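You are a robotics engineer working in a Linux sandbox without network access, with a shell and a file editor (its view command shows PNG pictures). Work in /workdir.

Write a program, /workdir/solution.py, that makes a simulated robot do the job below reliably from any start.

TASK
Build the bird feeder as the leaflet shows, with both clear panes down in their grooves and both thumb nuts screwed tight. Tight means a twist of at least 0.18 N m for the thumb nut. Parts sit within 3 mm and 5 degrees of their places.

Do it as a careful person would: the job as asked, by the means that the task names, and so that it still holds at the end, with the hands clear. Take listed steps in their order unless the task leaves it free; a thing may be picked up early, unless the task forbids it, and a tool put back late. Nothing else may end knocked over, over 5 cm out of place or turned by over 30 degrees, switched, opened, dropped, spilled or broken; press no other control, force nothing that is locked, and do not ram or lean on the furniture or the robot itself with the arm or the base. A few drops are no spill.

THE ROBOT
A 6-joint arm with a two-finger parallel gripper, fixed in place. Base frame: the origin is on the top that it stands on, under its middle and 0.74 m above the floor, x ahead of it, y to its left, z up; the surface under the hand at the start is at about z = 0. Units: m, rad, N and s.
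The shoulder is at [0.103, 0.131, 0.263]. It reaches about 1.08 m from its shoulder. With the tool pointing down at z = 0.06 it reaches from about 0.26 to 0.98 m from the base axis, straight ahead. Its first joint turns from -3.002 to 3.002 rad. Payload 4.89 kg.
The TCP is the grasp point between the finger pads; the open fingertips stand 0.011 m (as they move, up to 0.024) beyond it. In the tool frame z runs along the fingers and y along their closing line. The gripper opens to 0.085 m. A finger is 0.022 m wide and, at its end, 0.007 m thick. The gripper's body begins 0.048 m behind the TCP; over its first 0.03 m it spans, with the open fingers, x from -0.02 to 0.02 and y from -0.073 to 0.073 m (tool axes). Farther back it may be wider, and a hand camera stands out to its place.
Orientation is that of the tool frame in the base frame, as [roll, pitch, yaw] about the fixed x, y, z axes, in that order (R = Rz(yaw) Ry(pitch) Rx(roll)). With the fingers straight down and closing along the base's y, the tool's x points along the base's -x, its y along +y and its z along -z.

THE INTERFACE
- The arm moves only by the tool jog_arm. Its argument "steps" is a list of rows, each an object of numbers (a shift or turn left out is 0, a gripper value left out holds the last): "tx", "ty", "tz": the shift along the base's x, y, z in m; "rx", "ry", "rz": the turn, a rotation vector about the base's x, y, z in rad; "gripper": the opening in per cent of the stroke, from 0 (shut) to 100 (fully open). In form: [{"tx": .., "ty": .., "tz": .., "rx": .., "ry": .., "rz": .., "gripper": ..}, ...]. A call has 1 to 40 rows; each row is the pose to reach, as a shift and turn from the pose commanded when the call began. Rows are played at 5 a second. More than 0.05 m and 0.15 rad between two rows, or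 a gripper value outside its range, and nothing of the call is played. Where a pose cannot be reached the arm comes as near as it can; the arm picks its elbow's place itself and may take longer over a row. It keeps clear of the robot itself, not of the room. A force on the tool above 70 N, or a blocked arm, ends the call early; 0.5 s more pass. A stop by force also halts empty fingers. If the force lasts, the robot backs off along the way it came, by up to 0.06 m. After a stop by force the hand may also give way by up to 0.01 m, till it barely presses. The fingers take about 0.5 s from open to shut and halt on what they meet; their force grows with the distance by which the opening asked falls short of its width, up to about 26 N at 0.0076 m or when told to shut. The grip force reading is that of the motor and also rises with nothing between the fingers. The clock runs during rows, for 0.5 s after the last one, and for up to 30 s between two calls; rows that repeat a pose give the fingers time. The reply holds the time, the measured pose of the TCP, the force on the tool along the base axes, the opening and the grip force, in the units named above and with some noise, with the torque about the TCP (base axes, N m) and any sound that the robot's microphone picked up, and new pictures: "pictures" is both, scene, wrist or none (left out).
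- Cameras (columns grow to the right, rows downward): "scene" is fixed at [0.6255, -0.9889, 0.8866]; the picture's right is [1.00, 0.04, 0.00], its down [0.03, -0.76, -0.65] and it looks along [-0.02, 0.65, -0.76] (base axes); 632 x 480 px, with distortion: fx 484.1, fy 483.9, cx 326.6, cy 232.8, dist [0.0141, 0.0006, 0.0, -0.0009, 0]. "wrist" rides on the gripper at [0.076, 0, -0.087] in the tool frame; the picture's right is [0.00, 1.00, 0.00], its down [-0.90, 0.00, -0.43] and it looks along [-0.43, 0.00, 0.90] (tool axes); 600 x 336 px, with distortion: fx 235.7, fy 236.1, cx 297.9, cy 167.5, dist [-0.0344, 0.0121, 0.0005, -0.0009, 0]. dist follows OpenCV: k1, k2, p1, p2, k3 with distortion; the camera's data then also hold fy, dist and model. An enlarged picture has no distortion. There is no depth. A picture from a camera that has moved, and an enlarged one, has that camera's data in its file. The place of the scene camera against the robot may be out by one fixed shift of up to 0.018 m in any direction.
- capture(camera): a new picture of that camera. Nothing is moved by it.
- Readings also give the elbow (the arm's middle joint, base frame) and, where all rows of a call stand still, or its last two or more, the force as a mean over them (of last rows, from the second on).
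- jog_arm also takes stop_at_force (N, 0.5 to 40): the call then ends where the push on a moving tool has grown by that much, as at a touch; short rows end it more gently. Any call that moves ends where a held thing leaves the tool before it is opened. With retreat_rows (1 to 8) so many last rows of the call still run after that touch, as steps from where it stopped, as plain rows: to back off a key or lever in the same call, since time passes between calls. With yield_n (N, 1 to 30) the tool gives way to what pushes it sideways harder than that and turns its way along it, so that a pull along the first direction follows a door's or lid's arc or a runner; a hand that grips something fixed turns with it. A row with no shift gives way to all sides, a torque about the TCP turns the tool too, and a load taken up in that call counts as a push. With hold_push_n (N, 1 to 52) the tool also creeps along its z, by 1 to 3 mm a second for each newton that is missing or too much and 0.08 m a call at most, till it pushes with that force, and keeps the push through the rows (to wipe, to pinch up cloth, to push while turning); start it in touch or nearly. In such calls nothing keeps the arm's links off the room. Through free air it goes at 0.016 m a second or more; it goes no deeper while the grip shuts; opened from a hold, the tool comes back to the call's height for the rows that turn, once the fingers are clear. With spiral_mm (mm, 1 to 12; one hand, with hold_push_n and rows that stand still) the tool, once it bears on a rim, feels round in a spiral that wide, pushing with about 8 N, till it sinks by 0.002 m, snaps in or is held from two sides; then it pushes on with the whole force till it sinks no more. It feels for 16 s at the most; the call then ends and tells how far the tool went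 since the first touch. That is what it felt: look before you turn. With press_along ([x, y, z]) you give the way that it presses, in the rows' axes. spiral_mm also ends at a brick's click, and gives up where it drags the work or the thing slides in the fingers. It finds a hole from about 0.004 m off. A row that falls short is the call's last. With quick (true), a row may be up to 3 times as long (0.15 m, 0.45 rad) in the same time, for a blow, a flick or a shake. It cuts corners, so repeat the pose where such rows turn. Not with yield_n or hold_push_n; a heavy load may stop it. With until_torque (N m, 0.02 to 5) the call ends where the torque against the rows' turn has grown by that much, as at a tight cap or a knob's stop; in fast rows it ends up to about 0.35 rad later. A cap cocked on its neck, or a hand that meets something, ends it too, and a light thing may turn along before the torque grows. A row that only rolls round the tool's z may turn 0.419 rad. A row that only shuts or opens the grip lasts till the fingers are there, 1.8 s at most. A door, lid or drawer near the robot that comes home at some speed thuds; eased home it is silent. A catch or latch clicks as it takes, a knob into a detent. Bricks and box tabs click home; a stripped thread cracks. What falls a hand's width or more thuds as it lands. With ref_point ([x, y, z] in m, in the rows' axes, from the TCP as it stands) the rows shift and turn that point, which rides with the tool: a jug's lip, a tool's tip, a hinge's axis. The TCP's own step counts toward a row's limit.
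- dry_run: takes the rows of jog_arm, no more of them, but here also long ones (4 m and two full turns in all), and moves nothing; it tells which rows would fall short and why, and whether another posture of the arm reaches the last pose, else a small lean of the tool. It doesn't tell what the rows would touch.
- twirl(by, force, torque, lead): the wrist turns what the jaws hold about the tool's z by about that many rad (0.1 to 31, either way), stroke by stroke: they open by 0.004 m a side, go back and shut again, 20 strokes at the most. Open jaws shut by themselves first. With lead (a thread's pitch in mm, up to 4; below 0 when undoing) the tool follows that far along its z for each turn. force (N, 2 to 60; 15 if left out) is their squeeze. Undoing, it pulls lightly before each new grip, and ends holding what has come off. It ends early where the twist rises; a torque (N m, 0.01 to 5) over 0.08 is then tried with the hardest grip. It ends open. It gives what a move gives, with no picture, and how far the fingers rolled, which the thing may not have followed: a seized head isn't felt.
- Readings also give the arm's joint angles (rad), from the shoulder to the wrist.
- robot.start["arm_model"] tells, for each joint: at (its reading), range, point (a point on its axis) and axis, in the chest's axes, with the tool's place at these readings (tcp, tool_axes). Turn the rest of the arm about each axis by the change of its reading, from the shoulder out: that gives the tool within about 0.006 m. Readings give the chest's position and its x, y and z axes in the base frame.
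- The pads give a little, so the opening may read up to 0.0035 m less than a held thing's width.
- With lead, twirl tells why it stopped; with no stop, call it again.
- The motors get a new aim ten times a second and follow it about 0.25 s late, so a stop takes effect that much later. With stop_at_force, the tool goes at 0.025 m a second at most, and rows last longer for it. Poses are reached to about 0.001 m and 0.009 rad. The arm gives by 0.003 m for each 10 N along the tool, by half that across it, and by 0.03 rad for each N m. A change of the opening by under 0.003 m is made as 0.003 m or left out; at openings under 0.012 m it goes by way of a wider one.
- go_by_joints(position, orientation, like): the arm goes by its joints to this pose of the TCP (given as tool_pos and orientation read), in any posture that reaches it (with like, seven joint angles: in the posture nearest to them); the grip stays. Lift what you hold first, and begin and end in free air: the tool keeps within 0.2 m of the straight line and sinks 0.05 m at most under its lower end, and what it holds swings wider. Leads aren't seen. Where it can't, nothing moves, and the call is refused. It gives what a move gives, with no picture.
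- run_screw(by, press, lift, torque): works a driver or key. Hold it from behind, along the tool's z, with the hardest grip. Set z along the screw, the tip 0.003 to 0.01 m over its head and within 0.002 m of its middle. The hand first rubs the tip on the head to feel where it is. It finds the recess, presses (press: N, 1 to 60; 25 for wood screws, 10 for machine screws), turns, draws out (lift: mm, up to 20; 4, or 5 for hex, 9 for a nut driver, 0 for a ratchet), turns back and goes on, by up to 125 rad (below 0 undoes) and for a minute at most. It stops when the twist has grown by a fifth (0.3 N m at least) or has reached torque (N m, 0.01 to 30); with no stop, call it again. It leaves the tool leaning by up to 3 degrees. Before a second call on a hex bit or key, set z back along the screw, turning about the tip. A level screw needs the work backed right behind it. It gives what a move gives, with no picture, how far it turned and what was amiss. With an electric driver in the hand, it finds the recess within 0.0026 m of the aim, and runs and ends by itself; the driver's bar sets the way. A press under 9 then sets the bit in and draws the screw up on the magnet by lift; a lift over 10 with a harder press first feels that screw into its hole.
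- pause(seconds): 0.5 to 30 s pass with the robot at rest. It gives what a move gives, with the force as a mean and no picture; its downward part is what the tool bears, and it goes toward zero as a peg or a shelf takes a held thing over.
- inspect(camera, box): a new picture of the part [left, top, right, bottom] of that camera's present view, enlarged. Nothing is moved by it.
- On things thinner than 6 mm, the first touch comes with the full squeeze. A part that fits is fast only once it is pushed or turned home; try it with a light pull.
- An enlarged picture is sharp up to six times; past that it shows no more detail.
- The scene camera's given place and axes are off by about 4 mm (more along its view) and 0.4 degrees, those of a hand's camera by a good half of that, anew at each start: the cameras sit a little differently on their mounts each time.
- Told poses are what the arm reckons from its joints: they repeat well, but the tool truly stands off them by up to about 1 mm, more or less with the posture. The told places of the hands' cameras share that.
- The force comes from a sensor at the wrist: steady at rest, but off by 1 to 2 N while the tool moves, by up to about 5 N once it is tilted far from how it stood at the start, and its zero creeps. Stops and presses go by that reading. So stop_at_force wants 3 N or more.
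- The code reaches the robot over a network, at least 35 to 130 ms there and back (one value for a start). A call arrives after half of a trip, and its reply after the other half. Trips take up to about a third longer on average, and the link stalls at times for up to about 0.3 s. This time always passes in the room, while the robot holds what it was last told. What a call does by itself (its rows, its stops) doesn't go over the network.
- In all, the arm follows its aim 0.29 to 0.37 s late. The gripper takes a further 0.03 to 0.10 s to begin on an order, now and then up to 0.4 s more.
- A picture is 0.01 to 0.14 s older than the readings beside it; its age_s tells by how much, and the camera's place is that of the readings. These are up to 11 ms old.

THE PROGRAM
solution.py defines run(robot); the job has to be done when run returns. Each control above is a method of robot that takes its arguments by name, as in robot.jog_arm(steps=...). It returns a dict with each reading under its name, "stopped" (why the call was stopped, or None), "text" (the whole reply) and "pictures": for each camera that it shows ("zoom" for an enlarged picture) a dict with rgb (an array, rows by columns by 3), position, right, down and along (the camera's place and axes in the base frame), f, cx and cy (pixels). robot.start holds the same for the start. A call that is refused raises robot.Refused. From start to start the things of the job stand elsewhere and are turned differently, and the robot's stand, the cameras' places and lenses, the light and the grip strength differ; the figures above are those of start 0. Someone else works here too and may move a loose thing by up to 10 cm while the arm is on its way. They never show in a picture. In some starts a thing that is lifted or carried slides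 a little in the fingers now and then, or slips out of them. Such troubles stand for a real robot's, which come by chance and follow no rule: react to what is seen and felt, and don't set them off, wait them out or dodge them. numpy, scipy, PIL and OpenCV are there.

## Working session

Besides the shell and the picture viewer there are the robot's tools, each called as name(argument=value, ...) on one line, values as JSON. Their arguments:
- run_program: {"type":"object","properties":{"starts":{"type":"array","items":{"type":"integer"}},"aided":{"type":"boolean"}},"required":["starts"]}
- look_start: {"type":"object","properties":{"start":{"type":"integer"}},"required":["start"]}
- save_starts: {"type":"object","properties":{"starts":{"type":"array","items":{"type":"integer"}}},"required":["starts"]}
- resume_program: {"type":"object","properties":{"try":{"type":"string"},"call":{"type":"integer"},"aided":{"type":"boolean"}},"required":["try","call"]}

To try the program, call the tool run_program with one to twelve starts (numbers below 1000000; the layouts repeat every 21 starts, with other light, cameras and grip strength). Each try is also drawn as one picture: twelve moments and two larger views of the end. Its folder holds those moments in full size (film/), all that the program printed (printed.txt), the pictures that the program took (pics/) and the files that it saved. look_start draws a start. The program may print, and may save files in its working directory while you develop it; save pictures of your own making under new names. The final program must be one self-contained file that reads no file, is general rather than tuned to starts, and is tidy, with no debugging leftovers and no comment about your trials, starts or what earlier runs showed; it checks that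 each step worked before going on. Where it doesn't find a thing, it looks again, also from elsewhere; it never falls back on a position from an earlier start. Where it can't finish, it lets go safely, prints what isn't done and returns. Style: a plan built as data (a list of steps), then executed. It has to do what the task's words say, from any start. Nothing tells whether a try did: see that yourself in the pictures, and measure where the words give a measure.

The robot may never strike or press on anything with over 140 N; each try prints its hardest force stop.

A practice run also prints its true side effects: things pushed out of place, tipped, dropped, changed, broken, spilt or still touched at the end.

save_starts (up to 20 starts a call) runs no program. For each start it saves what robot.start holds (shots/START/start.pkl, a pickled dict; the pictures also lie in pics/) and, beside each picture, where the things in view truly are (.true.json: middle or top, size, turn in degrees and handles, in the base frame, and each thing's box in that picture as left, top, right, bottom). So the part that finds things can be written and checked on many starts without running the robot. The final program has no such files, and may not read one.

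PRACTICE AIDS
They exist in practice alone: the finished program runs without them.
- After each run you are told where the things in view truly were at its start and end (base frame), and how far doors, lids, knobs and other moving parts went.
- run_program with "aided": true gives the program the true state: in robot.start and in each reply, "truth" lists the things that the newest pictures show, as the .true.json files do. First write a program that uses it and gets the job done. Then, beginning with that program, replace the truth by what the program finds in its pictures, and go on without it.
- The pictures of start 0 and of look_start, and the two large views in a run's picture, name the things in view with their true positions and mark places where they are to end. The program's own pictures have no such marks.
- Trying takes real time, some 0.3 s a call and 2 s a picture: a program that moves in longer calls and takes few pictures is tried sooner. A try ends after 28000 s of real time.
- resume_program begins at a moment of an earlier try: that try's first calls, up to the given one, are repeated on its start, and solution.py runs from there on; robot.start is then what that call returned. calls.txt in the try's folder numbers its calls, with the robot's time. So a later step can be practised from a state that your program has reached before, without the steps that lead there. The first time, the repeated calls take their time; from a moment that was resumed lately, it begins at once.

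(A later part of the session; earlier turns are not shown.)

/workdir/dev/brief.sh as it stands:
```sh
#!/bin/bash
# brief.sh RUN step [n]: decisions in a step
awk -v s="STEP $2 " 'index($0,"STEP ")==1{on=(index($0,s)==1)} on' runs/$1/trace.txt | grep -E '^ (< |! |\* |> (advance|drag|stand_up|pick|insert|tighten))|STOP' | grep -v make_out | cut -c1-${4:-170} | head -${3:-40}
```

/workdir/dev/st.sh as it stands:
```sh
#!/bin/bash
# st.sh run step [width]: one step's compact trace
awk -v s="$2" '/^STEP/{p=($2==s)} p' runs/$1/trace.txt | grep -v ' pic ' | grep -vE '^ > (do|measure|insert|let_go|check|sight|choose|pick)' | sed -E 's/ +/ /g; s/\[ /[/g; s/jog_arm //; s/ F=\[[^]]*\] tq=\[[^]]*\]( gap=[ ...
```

```bash
cd /workdir; bash dev/brief.sh 048_start113 12; bash dev/st.sh 048_start113 12
```

```text
 > advance pane pane c317
 < choose cost 2.7 pinch (0, 0, 66) lean 15 open 19 berth feeder floor
 > pick pane  
 ! advance: no clear way for the arm
 > advance pane pane c327
   #328 jog_arm n=19 stop_a=6 d=[  0.   0. -86.] t=545 at [ 258.7 -137.1   86.3] F=[-0.4  0.8  2.1] tq=[-0.12, -0.03, -0.02] gap=2.8 g=29 STOP stopped in row 2 (touch)
 > advance pane pane c329
 < found [ 92.9 581.2   8.7] [-10.48, -2.38, -75.02] 
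 > advance pane pane c332
 > drag pane 
 ! advance: no grip reaches the pane
 > advance pane pane c332
 < found [ 97.3 577.6   0. ] [0.0, -0.0, -75.65] 
 > advance pane pane c333
 > drag pane 
 ! advance: no grip reaches the pane
 > advance pane pane c333
 < found [ 98.5 567.4   0. ] [-0.0, -0.0, 103.38] 
 > advance pane pane c334
 > drag pane 
 ! advance: no grip reaches the pane
 > advance pane pane c334
 < found [ 91.5 598.4   0. ] [-0.0, 0.0, -75.99] 
 > advance pane pane c335
 > drag pane 
 ! advance: no grip reaches the pane
 > advance pane pane c335
 < found [ 98.9 569.7   0. ] [0.0, -0.0, -76.17] 
 > advance pane pane c336
 > drag pane 
 ! advance: no grip reaches the pane
 > advance pane pane c336
 < found [ 95.  581.6   0. ] [0.0, -0.0, -76.43] 
 > advance pane pane c337
 > drag pane 
 ! advance: no grip reaches the pane
 > advance pane pane c337
 < found [ 92.4 594.6   0. ] [-0.0, 0.0, -75.76] 
 > advance pane pane c338
 > drag pane 
STEP 12 pane call 317
 > advance pane pane c317
 < choose cost 2.7 pinch (0, 0, 66) lean 15 open 19 berth feeder floor
 #320 n=13 d=[-293.8 14.9 -33.3] at [260.6 -136.6 210.1] gap=19.2 g=0 
 #321 n=19 stop_a=10 d=[-0.1 -0. -86.6] at [260.1 -136.5 123.5] gap=19.2 g=0 
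 sure? 0.89+0.86 at [329. -106.1 0. ]
 fit[sight] pane m=0.69 n=372 moved [0. -0. -0.] [-0.83, 0.01, 0.49]
 #325 n=2 d=[-1. 0.1 0.2] at [259. -137.1 123.5] gap=19.2 g=0 
 #326 n=11 stop_a=6 d=[0. 0. -37.7] at [258.8 -137. 86.3] gap=19.2 g=0 
 #327 n=2 d=[0. 0. 0.] at [258.7 -137. 86.3] F=[-0.1 0.8 1.4] gap=2.8 g=29 
 ! advance: no clear way for the arm
 > advance pane pane c327
 > free_hand 
 #328 n=19 stop_a=6 d=[0. 0. -86.] at [258.7 -137.1 86.3] F=[-0.4 0.8 2.1] gap=2.8 g=29 STOP row 2 (touch)
 #329 n=2 d=[0. 0. 0.] at [258.7 -137. 86.3] gap=14.9 g=0 
 > advance pane pane c329
 > find_part pane 
 > make_out pane 
 fit[best_of] pane m=0.67 n=95 moved [-0.4 2.3 0.8] [3.18, 1.39, -0.3]
 fit[best_of] pane m=0.71 n=129 moved [0.1 2. -0.5] [-4.41, -0.71, 3.14]
 fit[best_of] pane m=0.63 n=115 moved [1.5 0.5 0.2] [-1.32, -2.24, 0.3]
 fit[best_of] pane m=0.57 n=107 moved [0. 0.2 -0. ] [-1.66, 0.25, 0.05]
 fit[best_of] pane m=0.60 n=99 moved [-0.1 -0.1 0.2] [-1.62, 0.02, 0.17]
 fit[best_of] pane m=0.61 n=76 moved [0. -0.4 -0. ] [-1.68, 0.13, 0.07]
 fit[best_of] pane m=0.56 n=66 moved [-0.3 -0.8 0.5] [-1.8, -0.28, -0.3]
 fit[best_of] pane m=0.53 n=118 moved [-0.5 -1.8 0.4] [-1.85, 0.02, 1.08]
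 fit[best_of] pane m=0.52 n=104 moved [0.1 -0.3 -0.1] [0.55, -0.05, 3.1]
 fit[best_of] pane m=0.54 n=83 moved [0.1 -0. -0. ] [1.4, -0.16, 3.93]
 fit[best_of] pane m=0.60 n=88 moved [0.1 -0.2 -0. ] [1.47, -0.26, 4.49]
 fit[best_of] pane m=0.55 n=81 moved [0.1 -0.5 0. ] [1.39, -0.32, 4.81]
 fit[best_of] pane m=0.72 n=117 moved [0. 1. -0.8] [-0.37, -0.06, -1.28]
 fit[best_of] pane m=0.44 n=17 moved [-0.1 0.1 0. ] [0.86, 0.09, 2.99]
 fit[best_of] pane m=0.48 n=15 moved [0.7 -0.4 0.4] [0.23, -0.88, -2.0]
 fit[best_of] pane m=0.72 n=13 moved [0.6 0. -0.3] [1.18, -1.11, 1.79]
 fit[best_of] pane m=0.00 n=0 moved [0. 0. 0.] [0.0, 0.0, 0.0]
 fit[best_of] pane m=0.00 n=0 moved [0. 0. 0.] [0.0, 0.0, 0.0]
 fit[best_of] pane m=0.39 n=8 moved [-0.7 0.1 0.4] [0.18, 1.08, 1.89]
 fit[best_of] pane m=0.73 n=100 moved [0. 1.7 -0.2] [-0.49, -0.16, 1.48]
 fit[best_of] pane m=0.46 n=14 moved [-0.8 -0.1 0.6] [-0.53, 1.28, -1.1]
 fit[best_of] pane m=0.82 n=46 moved [-0. -0.4 1.1] [-1.99, 0.03, -2.75]
 fit[best_of] pane m=0.90 n=46 moved [-0.9 -0. 1.2] [-1.01, 1.41, -2.67]
 fit[best_of] pane m=0.00 n=0 moved [0. 0. 0.] [0.0, 0.0, 0.0]
 fit[best_of] pane m=0.56 n=48 moved [-0.2 2. 1.5] [0.79, 0.5, 3.15]
 fit[best_of] pane m=0.63 n=43 moved [-1. 0.1 0.9] [-0.94, 1.45, 2.74]
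 fit[best_of] pane m=0.75 n=24 moved [-0.4 -0. -0.2] [-0.45, 0.72, 0.66]
 fit[best_of] pane m=0.75 n=24 moved [0.4 0. -0.2] [0.45, -0.72, 0.66]
 fit[best_of] pane m=0.75 n=24 moved [-0.5 0.6 0.2] [0.45, 0.72, -0.66]
 fit[best_of] pane m=0.75 n=24 moved [0.5 -0.6 0.2] [-0.45, -0.72, -0.66]
 < make_out m=0.75 c=0.68 n=24 [248.4 -86.8 46.9] [-73.32, -7.77, 115.68]
 sure? 0.75+0.68 at [248.4 -86.8 46.9]
 sure? 0.75+0.68 at [248.4 -86.8 46.9]
 > make_out pane 
 fit[best_of] pane m=0.70 n=96 moved [-0.3 2.6 0.8] [3.23, 1.3, 0.1]
 fit[best_of] pane m=0.48 n=116 moved [-0.2 1.9 -0.2] [4.05, -0.17, -1.29]
 fit[best_of] pane m=0.66 n=112 moved [-0.8 0.7 0.3] [-1.36, 0.73, 0.29]
 fit[best_of] pane m=0.62 n=107 moved [1.4 0.2 -0.4] [-1.78, -1.01, -0.12]
 fit[best_of] pane m=0.65 n=99 moved [-0.1 -0.1 0.1] [-1.85, 0.1, 0.01]
 fit[best_of] pane m=0.65 n=76 moved [-0. -0.4 0. ] [-1.89, 0.09, 0.02]
 fit[best_of] pane m=0.63 n=66 moved [-0.2 -0.9 0.4] [-2.07, -0.2, -0.2]
 fit[best_of] pane m=0.52 n=119 moved [-0.4 -1.8 0.3] [-2.08, 0.19, 0.99]
 fit[best_of] pane m=0.51 n=104 moved [0.2 -0.3 -0.1] [0.48, -0.04, 3.02]
 fit[best_of] pane m=0.55 n=82 moved [0. 0.5 0. ] [2.32, -0.16, 4.61]
 fit[best_of] pane m=0.54 n=81 moved [0. 0.4 0. ] [2.94, -0.2, 5.09]
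 fit[best_of] pane m=0.56 n=80 moved [0. -0.2 -0. ] [2.86, -0.18, 5.03]
 fit[best_of] pane m=0.74 n=117 moved [-0.3 1. -0.8] [-0.4, 0.44, -1.51]
 fit[best_of] pane m=0.00 n=0 moved [0. 0. 0.] [0.0, 0.0, 0.0]
 fit[best_of] pane m=0.00 n=0 moved [0. 0. 0.] [0.0, 0.0, 0.0]
 fit[best_of] pane m=0.69 n=214 moved [-0.6 -0.1 -0.3] [-0.37, -0.05, -1.09]
 fit[best_of] pane m=0.00 n=0 moved [0. 0. 0.] [0.0, 0.0, 0.0]
 fit[best_of] pane m=0.51 n=239 moved [0. 0.2 -0. ] [0.63, -0.0, 0.89]
 fit[best_of] pane m=0.00 n=0 moved [0. 0. 0.] [0.0, 0.0, 0.0]
 fit[best_of] pane m=0.72 n=118 moved [-0.2 -0.3 -0.5] [-1.5, 0.36, -0.66]
 fit[best_of] pane m=0.00 n=0 moved [0. 0. 0.] [0.0, 0.0, 0.0]
 fit[best_of] pane m=0.41 n=23 moved [-1.7 -0.1 0.9] [0.29, 2.72, -3.72]
 fit[best_of] pane m=0.59 n=50 moved [0.9 -1. 0.7] [-0.82, -1.3, -0.5]
 fit[best_of] pane m=0.00 n=0 moved [-0.1 -0. -0. ] [-0.53, 0.1, 0.68]
 fit[best_of] pane m=0.49 n=68 moved [0.1 -0.1 0.1] [-0.28, -0.08, 2.58]
 fit[best_of] pane m=0.47 n=13 moved [-0. 0.5 0. ] [-0.11, -0.01, -2.51]
 fit[best_of] pane m=1.00 n=43 moved [0.5 -0.8 0.7] [-0.62, -0.68, -0.37]
 fit[best_of] pane m=0.32 n=14 moved [-0. -0.2 0. ] [-0.91, 0.01, -0.59]
 fit[best_of] pane m=0.00 n=0 moved [-0.1 1.2 0.1] [0.83, 0.25, -1.85]
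 fit[best_of] pane m=0.00 n=0 moved [0. 0. 0.] [0.0, 0.0, 0.0]
 fit[best_of] pane m=0.00 n=0 moved [0. 0. 0.] [0.0, 0.0, 0.0]
 fit[best_of] pane m=0.25 n=4 moved [0. 0. 0.] [-0.78, -0.04, 1.54]
 fit[best_of] pane m=0.00 n=0 moved [0. 0. 0.] [0.0, 0.0, 0.0]
 fit[best_of] pane m=0.00 n=0 moved [0.3 -0.1 -0.4] [-1.61, -0.51, -1.25]
 fit[best_of] pane m=0.00 n=0 moved [-0.3 0.1 -0.4] [1.61, 0.51, -1.25]
 fit[best_of] pane m=0.00 n=0 moved [0.3 2. 0.4] [1.61, -0.51, 1.25]
 fit[best_of] pane m=0.00 n=0 moved [-0.3 -2. 0.4] [-1.61, 0.51, 1.25]
 < make_out m=0.00 c=0.00 n=0 [238.5 -45.5 99. ] [131.51, -91.58, 44.1]
 sure? 0.00+0.00 at [238.5 -45.5 99. ]
 > make_out pane 
 fit[best_of] pane m=0.67 n=95 moved [-0.5 2.2 0.7] [2.73, 1.51, -0.46]
 fit[best_of] pane m=0.51 n=122 moved [-0.3 1.8 0.5] [3.85, 0.83, -1.29]
 fit[best_of] pane m=0.61 n=116 moved [-1.1 0.5 0.6] [-1.53, 0.73, -0.04]
 fit[best_of] pane m=0.57 n=105 moved [1.1 0. -0.2] [-1.75, -0.96, -0.15]
 fit[best_of] pane m=0.62 n=100 moved [-0.1 -0.2 0.1] [-1.64, 0.12, 0.1]
 fit[best_of] pane m=0.61 n=77 moved [0. -0.4 -0. ] [-1.65, 0.16, -0.06]
 fit[best_of] pane m=0.58 n=65 moved [-0.3 -0.8 0.4] [-1.73, -0.21, -0.37]
 fit[best_of] pane m=0.57 n=110 moved [-0.4 0.1 0.6] [0.92, -0.62, 3.09]
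 fit[best_of] pane m=0.55 n=104 moved [0.1 -0.3 -0.1] [0.74, -0.05, 3.11]
 fit[best_of] pane m=0.59 n=83 moved [0. 0.3 0. ] [2.38, -0.15, 4.54]
 fit[best_of] pane m=0.61 n=90 moved [0.1 -0.5 -0.1] [1.87, -0.13, 4.24]
 fit[best_of] pane m=0.58 n=86 moved [0. -0.5 0. ] [2.73, -0.18, 4.81]
 fit[best_of] pane m=0.75 n=116 moved [-0.1 0.9 -0.8] [-0.51, 0.21, -1.22]
 fit[best_of] pane m=0.67 n=275 moved [-0.2 1.3 0.1] [1.78, 0.35, 0.2]
 fit[best_of] pane m=0.71 n=275 moved [-0.7 1.2 -0.5] [1.02, 1.54, -0.48]
 fit[best_of] pane m=0.73 n=267 moved [-0.1 3.5 0. ] [0.85, 0.09, -1.4]
 fit[best_of] pane m=0.69 n=270 moved [-1.5 -1.1 0.3] [-0.56, 1.18, -1.31]
 fit[best_of] pane m=0.68 n=275 moved [1.5 -0.7 -0.3] [0.11, -1.61, -2.12]
 fit[best_of] pane m=0.92 n=135 moved [0.7 2.6 -0.3] [1.79, -1.21, 1.41]
 fit[best_of] pane m=0.94 n=130 moved [-0.2 1. 0.1] [1.99, 0.34, 0.58]
 fit[best_of] pane m=0.94 n=130 moved [0.2 -1. 0.1] [-1.99, -0.34, 0.58]
 fit[best_of] pane m=0.94 n=130 moved [-0.2 -1.6 -0.1] [-1.93, 0.35, -0.57]
 fit[best_of] pane m=0.94 n=130 moved [0.2 1.6 -0.1] [1.93, -0.35, -0.57]
 < make_out m=0.94 c=0.75 n=130 [92.9 581.2 8.7] [-10.48, -2.38, -75.02]
 sure? 0.94+0.75 at [92.9 581.2 8.7]
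 sure? 0.75+0.68 at [248.4 -86.8 46.9]
 sure? 0.00+0.00 at [238.5 -45.5 99. ]
 sure? 0.94+0.75 at [92.9 581.2 8.7]
 < found [92.9 581.2 8.7] [-10.48, -2.38, -75.02] 
 > audit 
 fit[refit] feeder floor m=0.00 n=0 moved [0. 0. 0.] [0.0, 0.0, 0.0]
 > review 
 fit[review] seed wedge m=0.00 n=0 moved [0. 0. 0.] [0.0, 0.0, 0.0]
 fit[review] perch m=0.00 n=0 moved [0. 0. 0.] [0.0, 0.0, 0.0]
 fit[review] perch m=0.00 n=0 moved [0. 0. 0.] [0.0, 0.0, 0.0]
 fit[review] water dish m=0.00 n=0 moved [0. 0. 0.] [0.0, 0.0, 0.0]
 fit[review] water dish m=0.00 n=0 moved [0. 0. 0.] [0.0, 0.0, 0.0]
 fit[review] suet peg m=0.00 n=0 moved [0. 0. 0.] [0.0, 0.0, 0.0]
 fit[review] suet peg m=0.00 n=0 moved [0. 0. 0.] [0.0, 0.0, 0.0]
 fit[review] suet roll m=0.00 n=0 moved [0. 0. 0.] [0.0, 0.0, 0.0]
 fit[review] suet roll m=0.00 n=0 moved [0. 0. 0.] [0.0, 0.0, 0.0]
 fit[review] gable m=0.00 n=0 moved [0. 0. 0.] [0.0, 0.0, 0.0]
 fit[review] gable m=0.00 n=0 moved [0. 0. 0.] [0.0, 0.0, 0.0]
 fit[review] pane m=0.00 n=0 moved [0. 0. 0.] [0.0, 0.0, 0.0]
 > advance pane pane c332
 > drag pane 
 ! advance: no grip reaches the pane
 > advance pane pane c332
 > find_part pane 
 (cpu 16 s)
 > make_out pane 
 fit[best_of] pane m=0.65 n=93 moved [-0.5 2.6 0.7] [3.24, 1.48, -0.21]
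 fit[best_of] pane m=0.68 n=138 moved [-0.3 1.1 -0. ] [-4.3, 0.65, 4.03]
 fit[best_of] pane m=0.60 n=116 moved [-1.1 0.5 0.6] [-1.63, 0.63, -0.01]
 fit[best_of] pane m=0.59 n=108 moved [1. 0.1 -0.3] [-1.75, -0.67, 0.03]
 fit[best_of] pane m=0.59 n=99 moved [-0.2 -0.1 0.2] [-1.83, -0.0, -0.02]
 fit[best_of] pane m=0.61 n=76 moved [-0. -0.3 0. ] [-1.76, 0.09, -0.06]
 fit[best_of] pane m=0.56 n=66 moved [-0.2 -0.7 0.3] [-1.87, -0.17, -0.36]
 fit[best_of] pane m=0.56 n=111 moved [-0.3 0.1 0.5] [0.76, -0.58, 3.07]
 fit[best_of] pane m=0.53 n=102 moved [0.1 -0.3 -0.1] [0.68, -0.06, 3.11]
 fit[best_of] pane m=0.56 n=82 moved [0. 0.2 -0. ] [1.95, -0.13, 4.1]
 fit[best_of] pane m=0.50 n=84 moved [0.1 -0.7 -0.1] [1.16, -0.13, 3.61]
 fit[best_of] pane m=0.52 n=78 moved [-0. -0. 0.] [3.27, -0.15, 5.29]
 fit[best_of] pane m=0.72 n=116 moved [-0.3 0.9 -0.8] [-0.4, 0.44, -1.11]
 fit[best_of] pane m=0.90 n=127 moved [-0.8 -1.4 -0.4] [-1.66, 1.32, 0.47]
 fit[best_of] pane m=0.93 n=109 moved [0.5 1.6 -0.3] [-0.47, -1.02, -1.35]
 fit[best_of] pane m=0.95 n=135 moved [-0.6 -1.6 -0.3] [-1.76, 1.1, 0.05]
 fit[best_of] pane m=0.92 n=113 moved [0.5 1.8 -0.3] [0.74, -0.84, 0.11]
 fit[best_of] pane m=0.00 n=0 moved [0. 0. 0.] [0.0, 0.0, 0.0]
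 fit[best_of] pane m=0.90 n=108 moved [0. -1.6 -0. ] [1.51, -0.03, 0.5]
 fit[best_of] pane m=0.92 n=110 moved [0.1 0.1 0.1] [0.41, -0.18, 0.12]
 fit[best_of] pane m=0.92 n=110 moved [-0.1 -0.1 0.1] [-0.41, 0.18, 0.12]
 fit[best_of] pane m=0.92 n=110 moved [0.1 -0.5 -0.1] [-0.42, -0.18, -0.14]
 fit[best_of] pane m=0.92 n=110 moved [-0.1 0.5 -0.1] [0.42, 0.18, -0.14]
 < make_out m=0.92 c=0.88 n=110 [101.1 581.1 78.9] [136.1, -105.67, -1.9]
 sure? 0.92+0.88 at [101.1 581.1 78.9]
 sure? 0.92+0.88 at [101.1 581.1 78.9]
 sure? 0.92+0.88 at [101.1 581.1 78.9]
 < found [97.3 577.6 0. ] [0.0, -0.0, -75.65] 
 > audit 
 fit[refit] feeder floor m=0.00 n=0 moved [0. 0. 0.] [0.0, 0.0, 0.0]
 > review 
 fit[review] seed wedge m=0.00 n=0 moved [0. 0. 0.] [0.0, 0.0, 0.0]
 fit[review] perch m=0.00 n=0 moved [0. 0. 0.] [0.0, 0.0, 0.0]
 fit[review] perch m=0.00 n=0 moved [0. 0. 0.] [0.0, 0.0, 0.0]
 fit[review] water dish m=0.00 n=0 moved [0. 0. 0.] [0.0, 0.0, 0.0]
 fit[review] water dish m=0.00 n=0 moved [0. 0. 0.] [0.0, 0.0, 0.0]
 fit[review] suet peg m=0.00 n=0 moved [0. 0. 0.] [0.0, 0.0, 0.0]
 fit[review] suet peg m=0.00 n=0 moved [0. 0. 0.] [0.0, 0.0, 0.0]
 fit[review] suet roll m=0.00 n=0 moved [0. 0. 0.] [0.0, 0.0, 0.0]
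 fit[review] suet roll m=0.00 n=0 moved [0. 0. 0.] [0.0, 0.0, 0.0]
 fit[review] gable m=0.00 n=0 moved [0. 0. 0.] [0.0, 0.0, 0.0]
 fit[review] gable m=0.00 n=0 moved [0. 0. 0.] [0.0, 0.0, 0.0]
 fit[review] pane m=0.00 n=0 moved [0. 0. 0.] [0.0, 0.0, 0.0]
 > advance pane pane c333
 > drag pane 
 ! advance: no grip reaches the pane
 > advance pane pane c333
 > find_part pane 
 (cpu 12 s)
 > make_out pane 
 fit[best_of] pane m=0.68 n=93 moved [-0.6 2.2 0.6] [2.24, 1.5, -0.49]
 fit[best_of] pane m=0.50 n=121 moved [-0.1 2. -0.1] [3.96, -0.15, -1.37]
 fit[best_of] pane m=0.67 n=115 moved [2. 0.6 0.1] [-1.17, -2.91, 0.39]
 fit[best_of] pane m=0.64 n=106 moved [0. 0.2 -0.1] [-1.4, 0.25, 0.21]
 fit[best_of] pane m=0.63 n=99 moved [-0.2 -0.1 0.2] [-1.57, -0.03, 0.05]
 fit[best_of] pane m=0.63 n=76 moved [-0. -0.5 0.1] [-1.55, 0.04, 0.13]
 fit[best_of] pane m=0.60 n=66 moved [-0.5 -0.8 0.6] [-1.69, -0.41, -0.28]
 fit[best_of] pane m=0.57 n=110 moved [-0.4 0. 0.6] [0.68, -0.65, 3.02]
 fit[best_of] pane m=0.55 n=104 moved [0.1 -0.3 -0.1] [0.72, -0.03, 3.12]
 fit[best_of] pane m=0.55 n=83 moved [0.1 -0.1 -0. ] [1.47, -0.13, 3.85]
 fit[best_of] pane m=0.58 n=81 moved [0. -0.2 -0. ] [2.34, -0.17, 4.57]
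 fit[best_of] pane m=0.55 n=84 moved [0.1 -0.6 0.1] [0.0, -0.32, 4.79]
 fit[best_of] pane m=0.70 n=117 moved [-0. 1.1 -0.8] [-0.22, 0.0, -1.65]
 fit[best_of] pane m=0.85 n=123 moved [-0.3 0.4 0. ] [0.65, 0.5, -0.43]
 fit[best_of] pane m=0.88 n=122 moved [-0.7 1.2 0.1] [1.26, 1.16, -1.37]
 fit[best_of] pane m=0.90 n=144 moved [-0. -2.8 0. ] [-3.16, 0.02, 0.02]
 fit[best_of] pane m=0.92 n=150 moved [-1.6 -2.4 0.1] [-2.44, 2.45, -0.45]
 fit[best_of] pane m=0.83 n=116 moved [-0.1 -1.5 -0.1] [-0.93, 0.19, -0.77]
 fit[best_of] pane m=0.92 n=92 moved [0.1 -2.8 -0.1] [-0.29, -0.19, 0.71]
 fit[best_of] pane m=0.94 n=78 moved [-0.3 0.2 0.3] [-0.51, 0.53, 0.48]
 fit[best_of] pane m=0.94 n=78 moved [0.3 -0.2 0.3] [0.51, -0.53, 0.48]
 fit[best_of] pane m=0.94 n=77 moved [-0.4 0.8 -0.3] [0.5, 0.54, -0.47]
 fit[best_of] pane m=0.94 n=77 moved [0.4 -0.8 -0.3] [-0.5, -0.54, -0.47]
 < make_out m=0.94 c=0.95 n=77 [93.7 566.6 1.2] [5.67, 6.29, 103.22]
 sure? 0.94+0.95 at [93.7 566.6 1.2]
< truncated lines 259-326 >
...it[review] pane m=0.00 n=0 moved [0. 0. 0.] [0.0, 0.0, 0.0]
 > advance pane pane c335
 > drag pane 
 ! advance: no grip reaches the pane
 > advance pane pane c335
 > find_part pane 
 (cpu 12 s)
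 > make_out pane 
 fit[best_of] pane m=0.65 n=91 moved [-0.5 2.5 0.6] [2.99, 1.39, -0.48]
 fit[best_of] pane m=0.48 n=116 moved [-0.3 2. 0.1] [4.01, 0.39, -1.2]
 fit[best_of] pane m=0.61 n=116 moved [-1.3 0.6 0.6] [-1.77, 1.02, -0.3]
 fit[best_of] pane m=0.61 n=104 moved [1.8 -0.3 -0.2] [-2.05, -1.92, 0.06]
 fit[best_of] pane m=0.60 n=99 moved [-0.2 -0.1 0.2] [-1.86, 0.03, -0.06]
 fit[best_of] pane m=0.63 n=77 moved [0. -0.4 -0. ] [-1.87, 0.18, -0.03]
 fit[best_of] pane m=0.60 n=65 moved [-0. -0.7 0.1] [-2.02, -0.01, -0.39]
 fit[best_of] pane m=0.57 n=111 moved [-0.2 0.1 0.4] [0.73, -0.47, 3.03]
 fit[best_of] pane m=0.53 n=104 moved [0.1 -0.3 -0.1] [0.54, -0.06, 3.12]
 fit[best_of] pane m=0.53 n=84 moved [0.1 -0.2 -0. ] [1.42, -0.13, 3.84]
 fit[best_of] pane m=0.51 n=83 moved [0.1 -0.6 -0. ] [1.11, -0.18, 4.0]
 fit[best_of] pane m=0.55 n=83 moved [0.2 -0.9 -0.1] [0.89, -0.19, 4.36]
 fit[best_of] pane m=0.72 n=117 moved [0.2 1.1 -0.8] [-0.2, -0.23, -1.77]
 fit[best_of] pane m=0.91 n=121 moved [-0.3 -0.4 -0.3] [0.79, 0.59, -0.96]
 fit[best_of] pane m=0.94 n=144 moved [0.5 0.7 -0.3] [1.85, -0.78, -0.29]
 fit[best_of] pane m=0.90 n=110 moved [-0.1 0.1 -0. ] [-0.7, 0.16, -0.47]
 fit[best_of] pane m=0.90 n=152 moved [0. -4.7 0.2] [-5.58, -0.09, -0.58]
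 fit[best_of] pane m=0.96 n=109 moved [-0.1 -0.5 -0. ] [-1.36, 0.08, -1.06]
 fit[best_of] pane m=0.95 n=100 moved [-0.1 -0.9 0.1] [2.12, 0.13, 0.87]
 fit[best_of] pane m=0.94 n=96 moved [0.1 -0.1 -0.1] [-0.73, -0.21, 0.42]
 fit[best_of] pane m=0.94 n=96 moved [-0.1 0.1 -0.1] [0.73, 0.21, 0.42]
 fit[best_of] pane m=0.94 n=96 moved [0.2 0.9 0.1] [0.73, -0.21, -0.42]
 fit[best_of] pane m=0.94 n=96 moved [-0.2 -0.9 0.1] [-0.73, 0.21, -0.42]
 < make_out m=0.94 c=0.97 n=96 [103.9 568.7 78.3] [138.65, -108.66, -10.44]
 sure? 0.94+0.97 at [103.9 568.7 78.3]
 sure? 0.94+0.97 at [103.9 568.7 78.3]
 sure? 0.94+0.97 at [103.9 568.7 78.3]
 < found [98.9 569.7 0. ] [0.0, -0.0, -76.17] 
 > audit 
 fit[refit] feeder floor m=0.00 n=0 moved [0. 0. 0.] [0.0, 0.0, 0.0]
 > review 
 fit[review] seed wedge m=0.00 n=0 moved [0. 0. 0.] [0.0, 0.0, 0.0]
 fit[review] perch m=0.00 n=0 moved [0. 0. 0.] [0.0, 0.0, 0.0]
 fit[review] perch m=0.00 n=0 moved [0. 0. 0.] [0.0, 0.0, 0.0]
 fit[review] water dish m=0.00 n=0 moved [0. 0. 0.] [0.0, 0.0, 0.0]
 fit[review] water dish m=0.00 n=0 moved [0. 0. 0.] [0.0, 0.0, 0.0]
 fit[review] suet peg m=0.00 n=0 moved [0. 0. 0.] [0.0, 0.0, 0.0]
 fit[review] suet peg m=0.00 n=0 moved [0. 0. 0.] [0.0, 0.0, 0.0]
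 fit[review] suet roll m=0.00 n=0 moved [0. 0. 0.] [0.0, 0.0, 0.0]
 fit[review] suet roll m=0.00 n=0 moved [0. 0. 0.] [0.0, 0.0, 0.0]
 fit[review] gable m=0.00 n=0 moved [0. 0. 0.] [0.0, 0.0, 0.0]
 fit[review] gable m=0.00 n=0 moved [0. 0. 0.] [0.0, 0.0, 0.0]
 fit[review] pane m=0.00 n=0 moved [0. 0. 0.] [0.0, 0.0, 0.0]
 > advance pane pane c336
 > drag pane 
 ! advance: no grip reaches the pane
 > advance pane pane c336
 > find_part pane 
 (cpu 11 s)
 > make_out pane 
 fit[best_of] pane m=0.68 n=91 moved [-0.7 2.4 0.5] [2.58, 1.5, -0.52]
 fit[best_of] pane m=0.70 n=143 moved [-0.4 1.2 0.2] [-4.07, 0.96, 3.15]
 fit[best_of] pane m=0.64 n=114 moved [-0.3 0.6 0.5] [-1.2, -0.29, 0.53]
 fit[best_of] pane m=0.57 n=104 moved [0.2 -0.1 0.1] [-1.83, -0.24, 0.08]
 fit[best_of] pane m=0.59 n=100 moved [-0. -0.3 0. ] [-1.78, 0.15, 0.2]
 fit[best_of] pane m=0.64 n=77 moved [0.2 -0.9 -0.3] [-1.69, 0.2, 0.72]
 fit[best_of] pane m=0.61 n=67 moved [-0.2 -0.9 0.3] [-1.76, -0.21, -0.04]
 fit[best_of] pane m=0.57 n=111 moved [-0.3 0. 0.5] [0.72, -0.6, 3.1]
 fit[best_of] pane m=0.52 n=104 moved [0.1 -0.3 -0.1] [0.68, -0.06, 3.19]
 fit[best_of] pane m=0.53 n=84 moved [0.1 -0.4 -0. ] [1.1, -0.13, 3.56]
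 fit[best_of] pane m=0.59 n=89 moved [0.2 -0.6 -0.1] [1.4, -0.13, 4.09]
 fit[best_of] pane m=0.47 n=84 moved [-0.3 -1.6 0.4] [0.67, -0.48, 3.25]
 fit[best_of] pane m=0.74 n=117 moved [0. 0.9 -0.8] [-0.48, -0.02, -1.39]
 fit[best_of] pane m=0.84 n=117 moved [-0. 0.9 -0.1] [1.17, 0.09, -0.85]
 fit[best_of] pane m=0.88 n=132 moved [-0.1 -3.2 0.1] [-1.46, 0.07, -0.62]
 fit[best_of] pane m=0.92 n=104 moved [0.1 -2.2 -0.1] [0.28, -0.17, -0.41]
 fit[best_of] pane m=0.94 n=115 moved [-0.1 2.9 -0.1] [1.85, 0.12, -0.25]
 fit[best_of] pane m=0.89 n=110 moved [-0.1 0.8 0.1] [-0.99, 0.14, -0.69]
 fit[best_of] pane m=0.90 n=118 moved [1.2 0.5 -0.6] [-0.29, -1.49, -0.61]
 fit[best_of] pane m=0.90 n=101 moved [0. 0.2 -0. ] [-0.86, -0.08, 0.21]
 fit[best_of] pane m=0.90 n=101 moved [-0. -0.2 -0. ] [0.86, 0.08, 0.21]
 fit[best_of] pane m=0.90 n=101 moved [0.1 1.3 0. ] [0.86, -0.08, -0.21]
 fit[best_of] pane m=0.90 n=101 moved [-0.1 -1.3 0. ] [-0.86, 0.08, -0.21]
 < make_out m=0.90 c=0.98 n=101 [100.2 582.8 76. ] [136.28, -107.29, -7.63]
 sure? 0.90+0.98 at [100.2 582.8 76. ]
 sure? 0.90+0.98 at [100.2 582.8 76. ]
 sure? 0.90+0.98 at [100.2 582.8 76. ]
 < found [95. 581.6 0. ] [0.0, -0.0, -76.43] 
 > audit 
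 fit[refit] feeder floor m=0.00 n=0 moved [0. 0. 0.] [0.0, 0.0, 0.0]
 > review 
 fit[review] seed wedge m=0.00 n=0 moved [0. 0. 0.] [0.0, 0.0, 0.0]
 fit[review] perch m=0.00 n=0 moved [0. 0. 0.] [0.0, 0.0, 0.0]
 fit[review] perch m=0.00 n=0 moved [0. 0. 0.] [0.0, 0.0, 0.0]
 fit[review] water dish m=0.00 n=0 moved [0. 0. 0.] [0.0, 0.0, 0.0]
 fit[review] water dish m=0.00 n=0 moved [0. 0. 0.] [0.0, 0.0, 0.0]
 fit[review] suet peg m=0.00 n=0 moved [0. 0. 0.] [0.0, 0.0, 0.0]
 fit[review] suet peg m=0.00 n=0 moved [0. 0. 0.] [0.0, 0.0, 0.0]
 fit[review] suet roll m=0.00 n=0 moved [0. 0. 0.] [0.0, 0.0, 0.0]
 fit[review] suet roll m=0.00 n=0 moved [0. 0. 0.] [0.0, 0.0, 0.0]
 fit[review] gable m=0.00 n=0 moved [0. 0. 0.] [0.0, 0.0, 0.0]
 fit[review] gable m=0.00 n=0 moved [0. 0. 0.] [0.0, 0.0, 0.0]
 fit[review] pane m=0.00 n=0 moved [0. 0. 0.] [0.0, 0.0, 0.0]
 > advance pane pane c337
 > drag pane 
 ! advance: no grip reaches the pane
 > advance pane pane c337
 > find_part pane 
 (cpu 12 s)
 > make_out pane 
 fit[best_of] pane m=0.67 n=93 moved [-0.4 2.5 0.7] [2.78, 1.34, -0.37]
 fit[best_of] pane m=0.48 n=116 moved [-0.2 2.1 -0.2] [4.08, -0.11, -1.09]
 fit[best_of] pane m=0.57 n=116 moved [-1. 0.5 0.8] [-1.75, 0.3, -0.09]
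 fit[best_of] pane m=0.58 n=108 moved [-0.2 0.1 -0.1] [-1.9, 0.63, 0.01]
 fit[best_of] pane m=0.61 n=99 moved [-0.1 -0.1 0.2] [-1.81, 0.03, 0.04]
 fit[best_of] pane m=0.61 n=76 moved [-0. -0.3 0.1] [-1.94, 0.07, -0.06]
 fit[best_of] pane m=0.57 n=66 moved [-0.2 -0.7 0.3] [-2.09, -0.13, -0.31]
 fit[best_of] pane m=0.54 n=121 moved [-0.4 -1.9 -0.1] [-1.93, 0.72, 1.24]
 fit[best_of] pane m=0.53 n=104 moved [0.2 -0.3 -0.1] [0.59, -0.05, 3.16]
 fit[best_of] pane m=0.56 n=83 moved [0. 0.4 0. ] [2.39, -0.17, 4.68]
 fit[best_of] pane m=0.55 n=87 moved [0.1 -0.6 -0.1] [0.64, -0.15, 4.1]
 fit[best_of] pane m=0.47 n=84 moved [-0.4 -1.7 0.4] [0.36, -0.5, 3.06]
 fit[best_of] pane m=0.74 n=116 moved [0.1 0.7 -1.2] [-1.9, -0.17, -1.34]
 fit[best_of] pane m=0.94 n=140 moved [-0.7 -0.8 -0.2] [1.09, 1.17, 0.2]
 fit[best_of] pane m=0.00 n=0 moved [0. 0. 0.] [0.0, 0.0, 0.0]
 fit[best_of] pane m=0.95 n=117 moved [-0. 0.2 -0. ] [-0.91, 0.04, 0.17]
 fit[best_of] pane m=0.94 n=154 moved [-0.1 1.5 -0.1] [0.81, 0.18, 0.48]
 fit[best_of] pane m=0.93 n=147 moved [-0.3 -3.2 0.1] [-4.1, 0.39, 0.13]
 fit[best_of] pane m=0.94 n=124 moved [-0. -2. 0.] [-1.22, 0.03, 0.0]
 fit[best_of] pane m=0.93 n=113 moved [0. 0.6 0.1] [1.66, -0.02, 0.69]
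 fit[best_of] pane m=0.93 n=113 moved [-0. -0.6 0.1] [-1.66, 0.02, 0.69]
 fit[best_of] pane m=0.93 n=113 moved [-0. -1.6 -0. ] [-1.66, -0.02, -0.69]
 fit[best_of] pane m=0.93 n=113 moved [0. 1.6 -0. ] [1.66, 0.02, -0.69]
 < make_out m=0.93 c=0.93 n=113 [88.3 592.6 1.3] [-6.69, 3.4, -75.66]
 sure? 0.93+0.93 at [88.3 592.6 1.3]
 sure? 0.93+0.93 at [88.3 592.6 1.3]
 sure? 0.93+0.93 at [88.3 592.6 1.3]
 < found [92.4 594.6 0. ] [-0.0, 0.0, -75.76] 
 > audit 
 fit[refit] feeder floor m=0.00 n=0 moved [0. 0. 0.] [0.0, 0.0, 0.0]
 > review 
 fit[review] seed wedge m=0.00 n=0 moved [0. 0. 0.] [0.0, 0.0, 0.0]
 fit[review] perch m=0.00 n=0 moved [0. 0. 0.] [0.0, 0.0, 0.0]
 fit[review] perch m=0.00 n=0 moved [0. 0. 0.] [0.0, 0.0, 0.0]
 fit[review] water dish m=0.00 n=0 moved [0. 0. 0.] [0.0, 0.0, 0.0]
 fit[review] water dish m=0.00 n=0 moved [0. 0. 0.] [0.0, 0.0, 0.0]
 fit[review] suet peg m=0.00 n=0 moved [0. 0. 0.] [0.0, 0.0, 0.0]
 fit[review] suet peg m=0.00 n=0 moved [0. 0. 0.] [0.0, 0.0, 0.0]
 fit[review] suet roll m=0.00 n=0 moved [0. 0. 0.] [0.0, 0.0, 0.0]
 fit[review] suet roll m=0.00 n=0 moved [0. 0. 0.] [0.0, 0.0, 0.0]
 fit[review] gable m=0.00 n=0 moved [0. 0. 0.] [0.0, 0.0, 0.0]
 fit[review] gable m=0.00 n=0 moved [0. 0. 0.] [0.0, 0.0, 0.0]
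 fit[review] pane m=0.00 n=0 moved [0. 0. 0.] [0.0, 0.0, 0.0]
 > advance pane pane c338
 > drag pane 
 ! advance: no grip reaches the pane
 > advance pane pane c338
 > find_part pane 
 (cpu 11 s)
 > make_out pane 
 fit[best_of] pane m=0.66 n=91 moved [-0.5 2.6 0.6] [2.63, 1.45, -0.26]
 fit[best_of] pane m=0.36 n=177 moved [-0.8 1.9 0.3] [0.49, 1.52, -0.61]
 fit[best_of] pane m=0.64 n=112 moved [-1.4 0.6 0.7] [-1.4, 0.83, 0.24]
 fit[best_of] pane m=0.56 n=105 moved [1. 0.1 -0.2] [-1.88, -0.94, -0.2]
 fit[best_of] pane m=0.61 n=99 moved [-0.2 -0.1 0.2] [-1.78, 0.01, 0.05]
 fit[best_of] pane m=0.60 n=76 moved [-0. -0.1 0.1] [-1.85, 0.11, -0.39]
 fit[best_of] pane m=0.58 n=64 moved [-0.2 -0.3 0.3] [-1.83, -0.13, -0.67]
 fit[best_of] pane m=0.55 n=122 moved [-0.7 -1.8 0.3] [-1.87, 0.47, 1.21]
 fit[best_of] pane m=0.54 n=104 moved [0.1 -0.4 -0.1] [0.66, -0.04, 3.15]
 fit[best_of] pane m=0.55 n=83 moved [0.1 -0.1 -0. ] [1.5, -0.15, 3.94]
 fit[best_of] pane m=0.61 n=88 moved [0.1 -0.3 -0. ] [2.18, -0.2, 4.55]
 fit[best_of] pane m=0.59 n=85 moved [0.1 -0.7 -0. ] [2.38, -0.18, 4.74]
 fit[best_of] pane m=0.69 n=117 moved [0.1 1. -0.7] [-0.23, -0.11, -1.23]
 fit[best_of] pane m=0.91 n=132 moved [0.3 -3. 0. ] [-1.93, -0.51, -0.16]
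 fit[best_of] pane m=0.89 n=120 moved [0.9 0.2 0.4] [2.04, -1.55, -0.7]
 fit[best_of] pane m=0.92 n=117 moved [-0. 3.1 -0. ] [1.87, 0.06, -0.52]
 fit[best_of] pane m=0.92 n=135 moved [0.2 -2.1 0.1] [-2.23, -0.33, -0.67]
 fit[best_of] pane m=0.93 n=126 moved [-0.1 -2.7 0. ] [-1.2, 0.06, -0.65]
 fit[best_of] pane m=0.89 n=161 moved [-0.3 0.3 0.2] [1.67, 0.49, -0.29]
 fit[best_of] pane m=0.91 n=134 moved [-0.1 -0.1 -0. ] [-0.25, 0.1, 0.1]
 fit[best_of] pane m=0.91 n=134 moved [0.1 0.1 -0. ] [0.25, -0.1, 0.1]
 fit[best_of] pane m=0.91 n=134 moved [-0.1 0.3 0. ] [0.28, 0.14, -0.11]
 fit[best_of] pane m=0.91 n=134 moved [0.1 -0.3 0. ] [-0.28, -0.14, -0.11]
 < make_out m=0.91 c=0.89 n=134 [85.9 606.7 1.9] [-6.33, 2.43, -75.34]
 sure? 0.91+0.89 at [85.9 606.7 1.9]
 sure? 0.91+0.89 at [85.9 606.7 1.9]
 sure? 0.91+0.89 at [85.9 606.7 1.9]
 < found [89.5 608.9 0. ] [0.0, -0.0, -75.42] 
 > audit 
 fit[refit] feeder floor m=0.00 n=0 moved [0. 0. 0.] [0.0, 0.0, 0.0]
 > review 
 fit[review] seed wedge m=0.00 n=0 moved [0. 0. 0.] [0.0, 0.0, 0.0]
 fit[review] perch m=0.00 n=0 moved [0. 0. 0.] [0.0, 0.0, 0.0]
 fit[review] perch m=0.00 n=0 moved [0. 0. 0.] [0.0, 0.0, 0.0]
 fit[review] water dish m=0.00 n=0 moved [0. 0. 0.] [0.0, 0.0, 0.0]
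 fit[review] water dish m=0.00 n=0 moved [0. 0. 0.] [0.0, 0.0, 0.0]
 fit[review] suet peg m=0.00 n=0 moved [0. 0. 0.] [0.0, 0.0, 0.0]
 fit[review] suet peg m=0.00 n=0 moved [0. 0. 0.] [0.0, 0.0, 0.0]
 fit[review] suet roll m=0.00 n=0 moved [0. 0. 0.] [0.0, 0.0, 0.0]
 fit[review] suet roll m=0.00 n=0 moved [0. 0. 0.] [0.0, 0.0, 0.0]
 fit[review] gable m=0.00 n=0 moved [0. 0. 0.] [0.0, 0.0, 0.0]
 fit[review] gable m=0.00 n=0 moved [0. 0. 0.] [0.0, 0.0, 0.0]
 fit[review] pane m=0.00 n=0 moved [0. 0. 0.] [0.0, 0.0, 0.0]
 > advance pane pane c339
 > drag pane 
 ! advance: no grip reaches the pane
 > advance pane pane c339
 > find_part pane 
 (cpu 12 s)
 > make_out pane 
 fit[best_of] pane m=0.66 n=95 moved [-0.6 2.5 0.7] [3.22, 1.58, 0.18]
 fit[best_of] pane m=0.45 n=113 moved [0.6 4.8 -0.4] [0.45, -0.99, 1.97]
 fit[best_of] pane m=0.57 n=116 moved [-0.5 0.4 0.7] [-1.84, -0.33, -0.15]
 fit[best_of] pane m=0.56 n=101 moved [1.7 0. -0.2] [-2.01, -1.83, -0.22]
 fit[best_of] pane m=0.60 n=99 moved [-0.2 -0.2 0.3] [-2.0, -0.01, -0.04]
 fit[best_of] pane m=0.61 n=76 moved [-0.1 -0.4 0.1] [-2.01, 0.04, -0.1]
 fit[best_of] pane m=0.60 n=65 moved [-0.2 -0.8 0.3] [-2.17, -0.13, -0.33]
 fit[best_of] pane m=0.53 n=120 moved [-0.5 -1.9 0.4] [-2.13, 0.17, 1.02]
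 fit[best_of] pane m=0.53 n=104 moved [0.1 -0.2 -0.1] [0.64, -0.06, 3.22]
 fit[best_of] pane m=0.50 n=82 moved [0.1 -0.3 -0. ] [1.09, -0.13, 3.76]
 fit[best_of] pane m=0.56 n=106 moved [0.3 -1.5 -0.2] [-0.04, -0.32, 2.7]
 fit[best_of] pane m=0.56 n=82 moved [0.1 -0.6 -0.1] [2.35, -0.21, 4.68]
 fit[best_of] pane m=0.70 n=117 moved [-0.1 1. -0.7] [-0.08, 0.13, -1.39]
 fit[best_of] pane m=0.93 n=129 moved [0. -1.4 0.1] [-0.44, -0.11, 0.19]
 fit[best_of] pane m=0.91 n=128 moved [1.2 -1.7 0.3] [-0.05, -1.86, 0.13]
 fit[best_of] pane m=0.91 n=118 moved [0.1 1. 0. ] [-0.19, -0.07, -0.14]
 fit[best_of] pane m=0.90 n=127 moved [0.2 -0.1 0.2] [0.31, -0.43, -0.71]
 fit[best_of] pane m=0.94 n=124 moved [-0.4 3.1 -0.3] [1.71, 0.4, -0.42]
 fit[best_of] pane m=0.88 n=109 moved [-0.2 2. -0.1] [0.24, 0.23, -0.58]
 fit[best_of] pane m=0.93 n=122 moved [0.1 0.1 0.2] [0.44, -0.24, 0.15]
 fit[best_of] pane m=0.93 n=122 moved [-0.1 -0.1 0.2] [-0.44, 0.24, 0.15]
 fit[best_of] pane m=0.93 n=122 moved [0.2 -0.5 -0.2] [-0.44, -0.24, -0.15]
 fit[best_of] pane m=0.93 n=122 moved [-0.2 0.5 -0.2] [0.44, 0.24, -0.15]
 < make_out m=0.93 c=0.92 n=122 [95.7 600.3 75.6] [137.98, -107.05, -5.24]
 sure? 0.93+0.92 at [95.7 600.3 75.6]
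 sure? 0.93+0.92 at [95.7 600.3 75.6]
 sure? 0.93+0.92 at [95.7 600.3 75.6]
 < found [91.7 598.9 0. ] [-0.0, 0.0, -75.61] 
 > audit 
 fit[refit] feeder floor m=0.00 n=0 moved [0. 0. 0.] [0.0, 0.0, 0.0]
 > review 
 fit[review] seed wedge m=0.00 n=0 moved [0. 0. 0.] [0.0, 0.0, 0.0]
 fit[review] perch m=0.00 n=0 moved [0. 0. 0.] [0.0, 0.0, 0.0]
 fit[review] perch m=0.00 n=0 moved [0. 0. 0.] [0.0, 0.0, 0.0]
 fit[review] water dish m=0.00 n=0 moved [0. 0. 0.] [0.0, 0.0, 0.0]
 fit[review] water dish m=0.00 n=0 moved [0. 0. 0.] [0.0, 0.0, 0.0]
 fit[review] suet peg m=0.00 n=0 moved [0. 0. 0.] [0.0, 0.0, 0.0]
 fit[review] suet peg m=0.00 n=0 moved [0. 0. 0.] [0.0, 0.0, 0.0]
 fit[review] suet roll m=0.00 n=0 moved [0. 0. 0.] [0.0, 0.0, 0.0]
 fit[review] suet roll m=0.00 n=0 moved [0. 0. 0.] [0.0, 0.0, 0.0]
 fit[review] gable m=0.00 n=0 moved [0. 0. 0.] [0.0, 0.0, 0.0]
 fit[review] gable m=0.00 n=0 moved [0. 0. 0.] [0.0, 0.0, 0.0]
 fit[review] pane m=0.00 n=0 moved [0. 0. 0.] [0.0, 0.0, 0.0]
 > advance pane pane c340
 > drag pane 
 ! advance: no grip reaches the pane
STOPPED the pane can't be put in its place
 (cpu 10 s)
 #343 n=12 d=[0. 0. 213.7] at [258.6 -136.2 300. ] gap=14.9 g=0 
END
```

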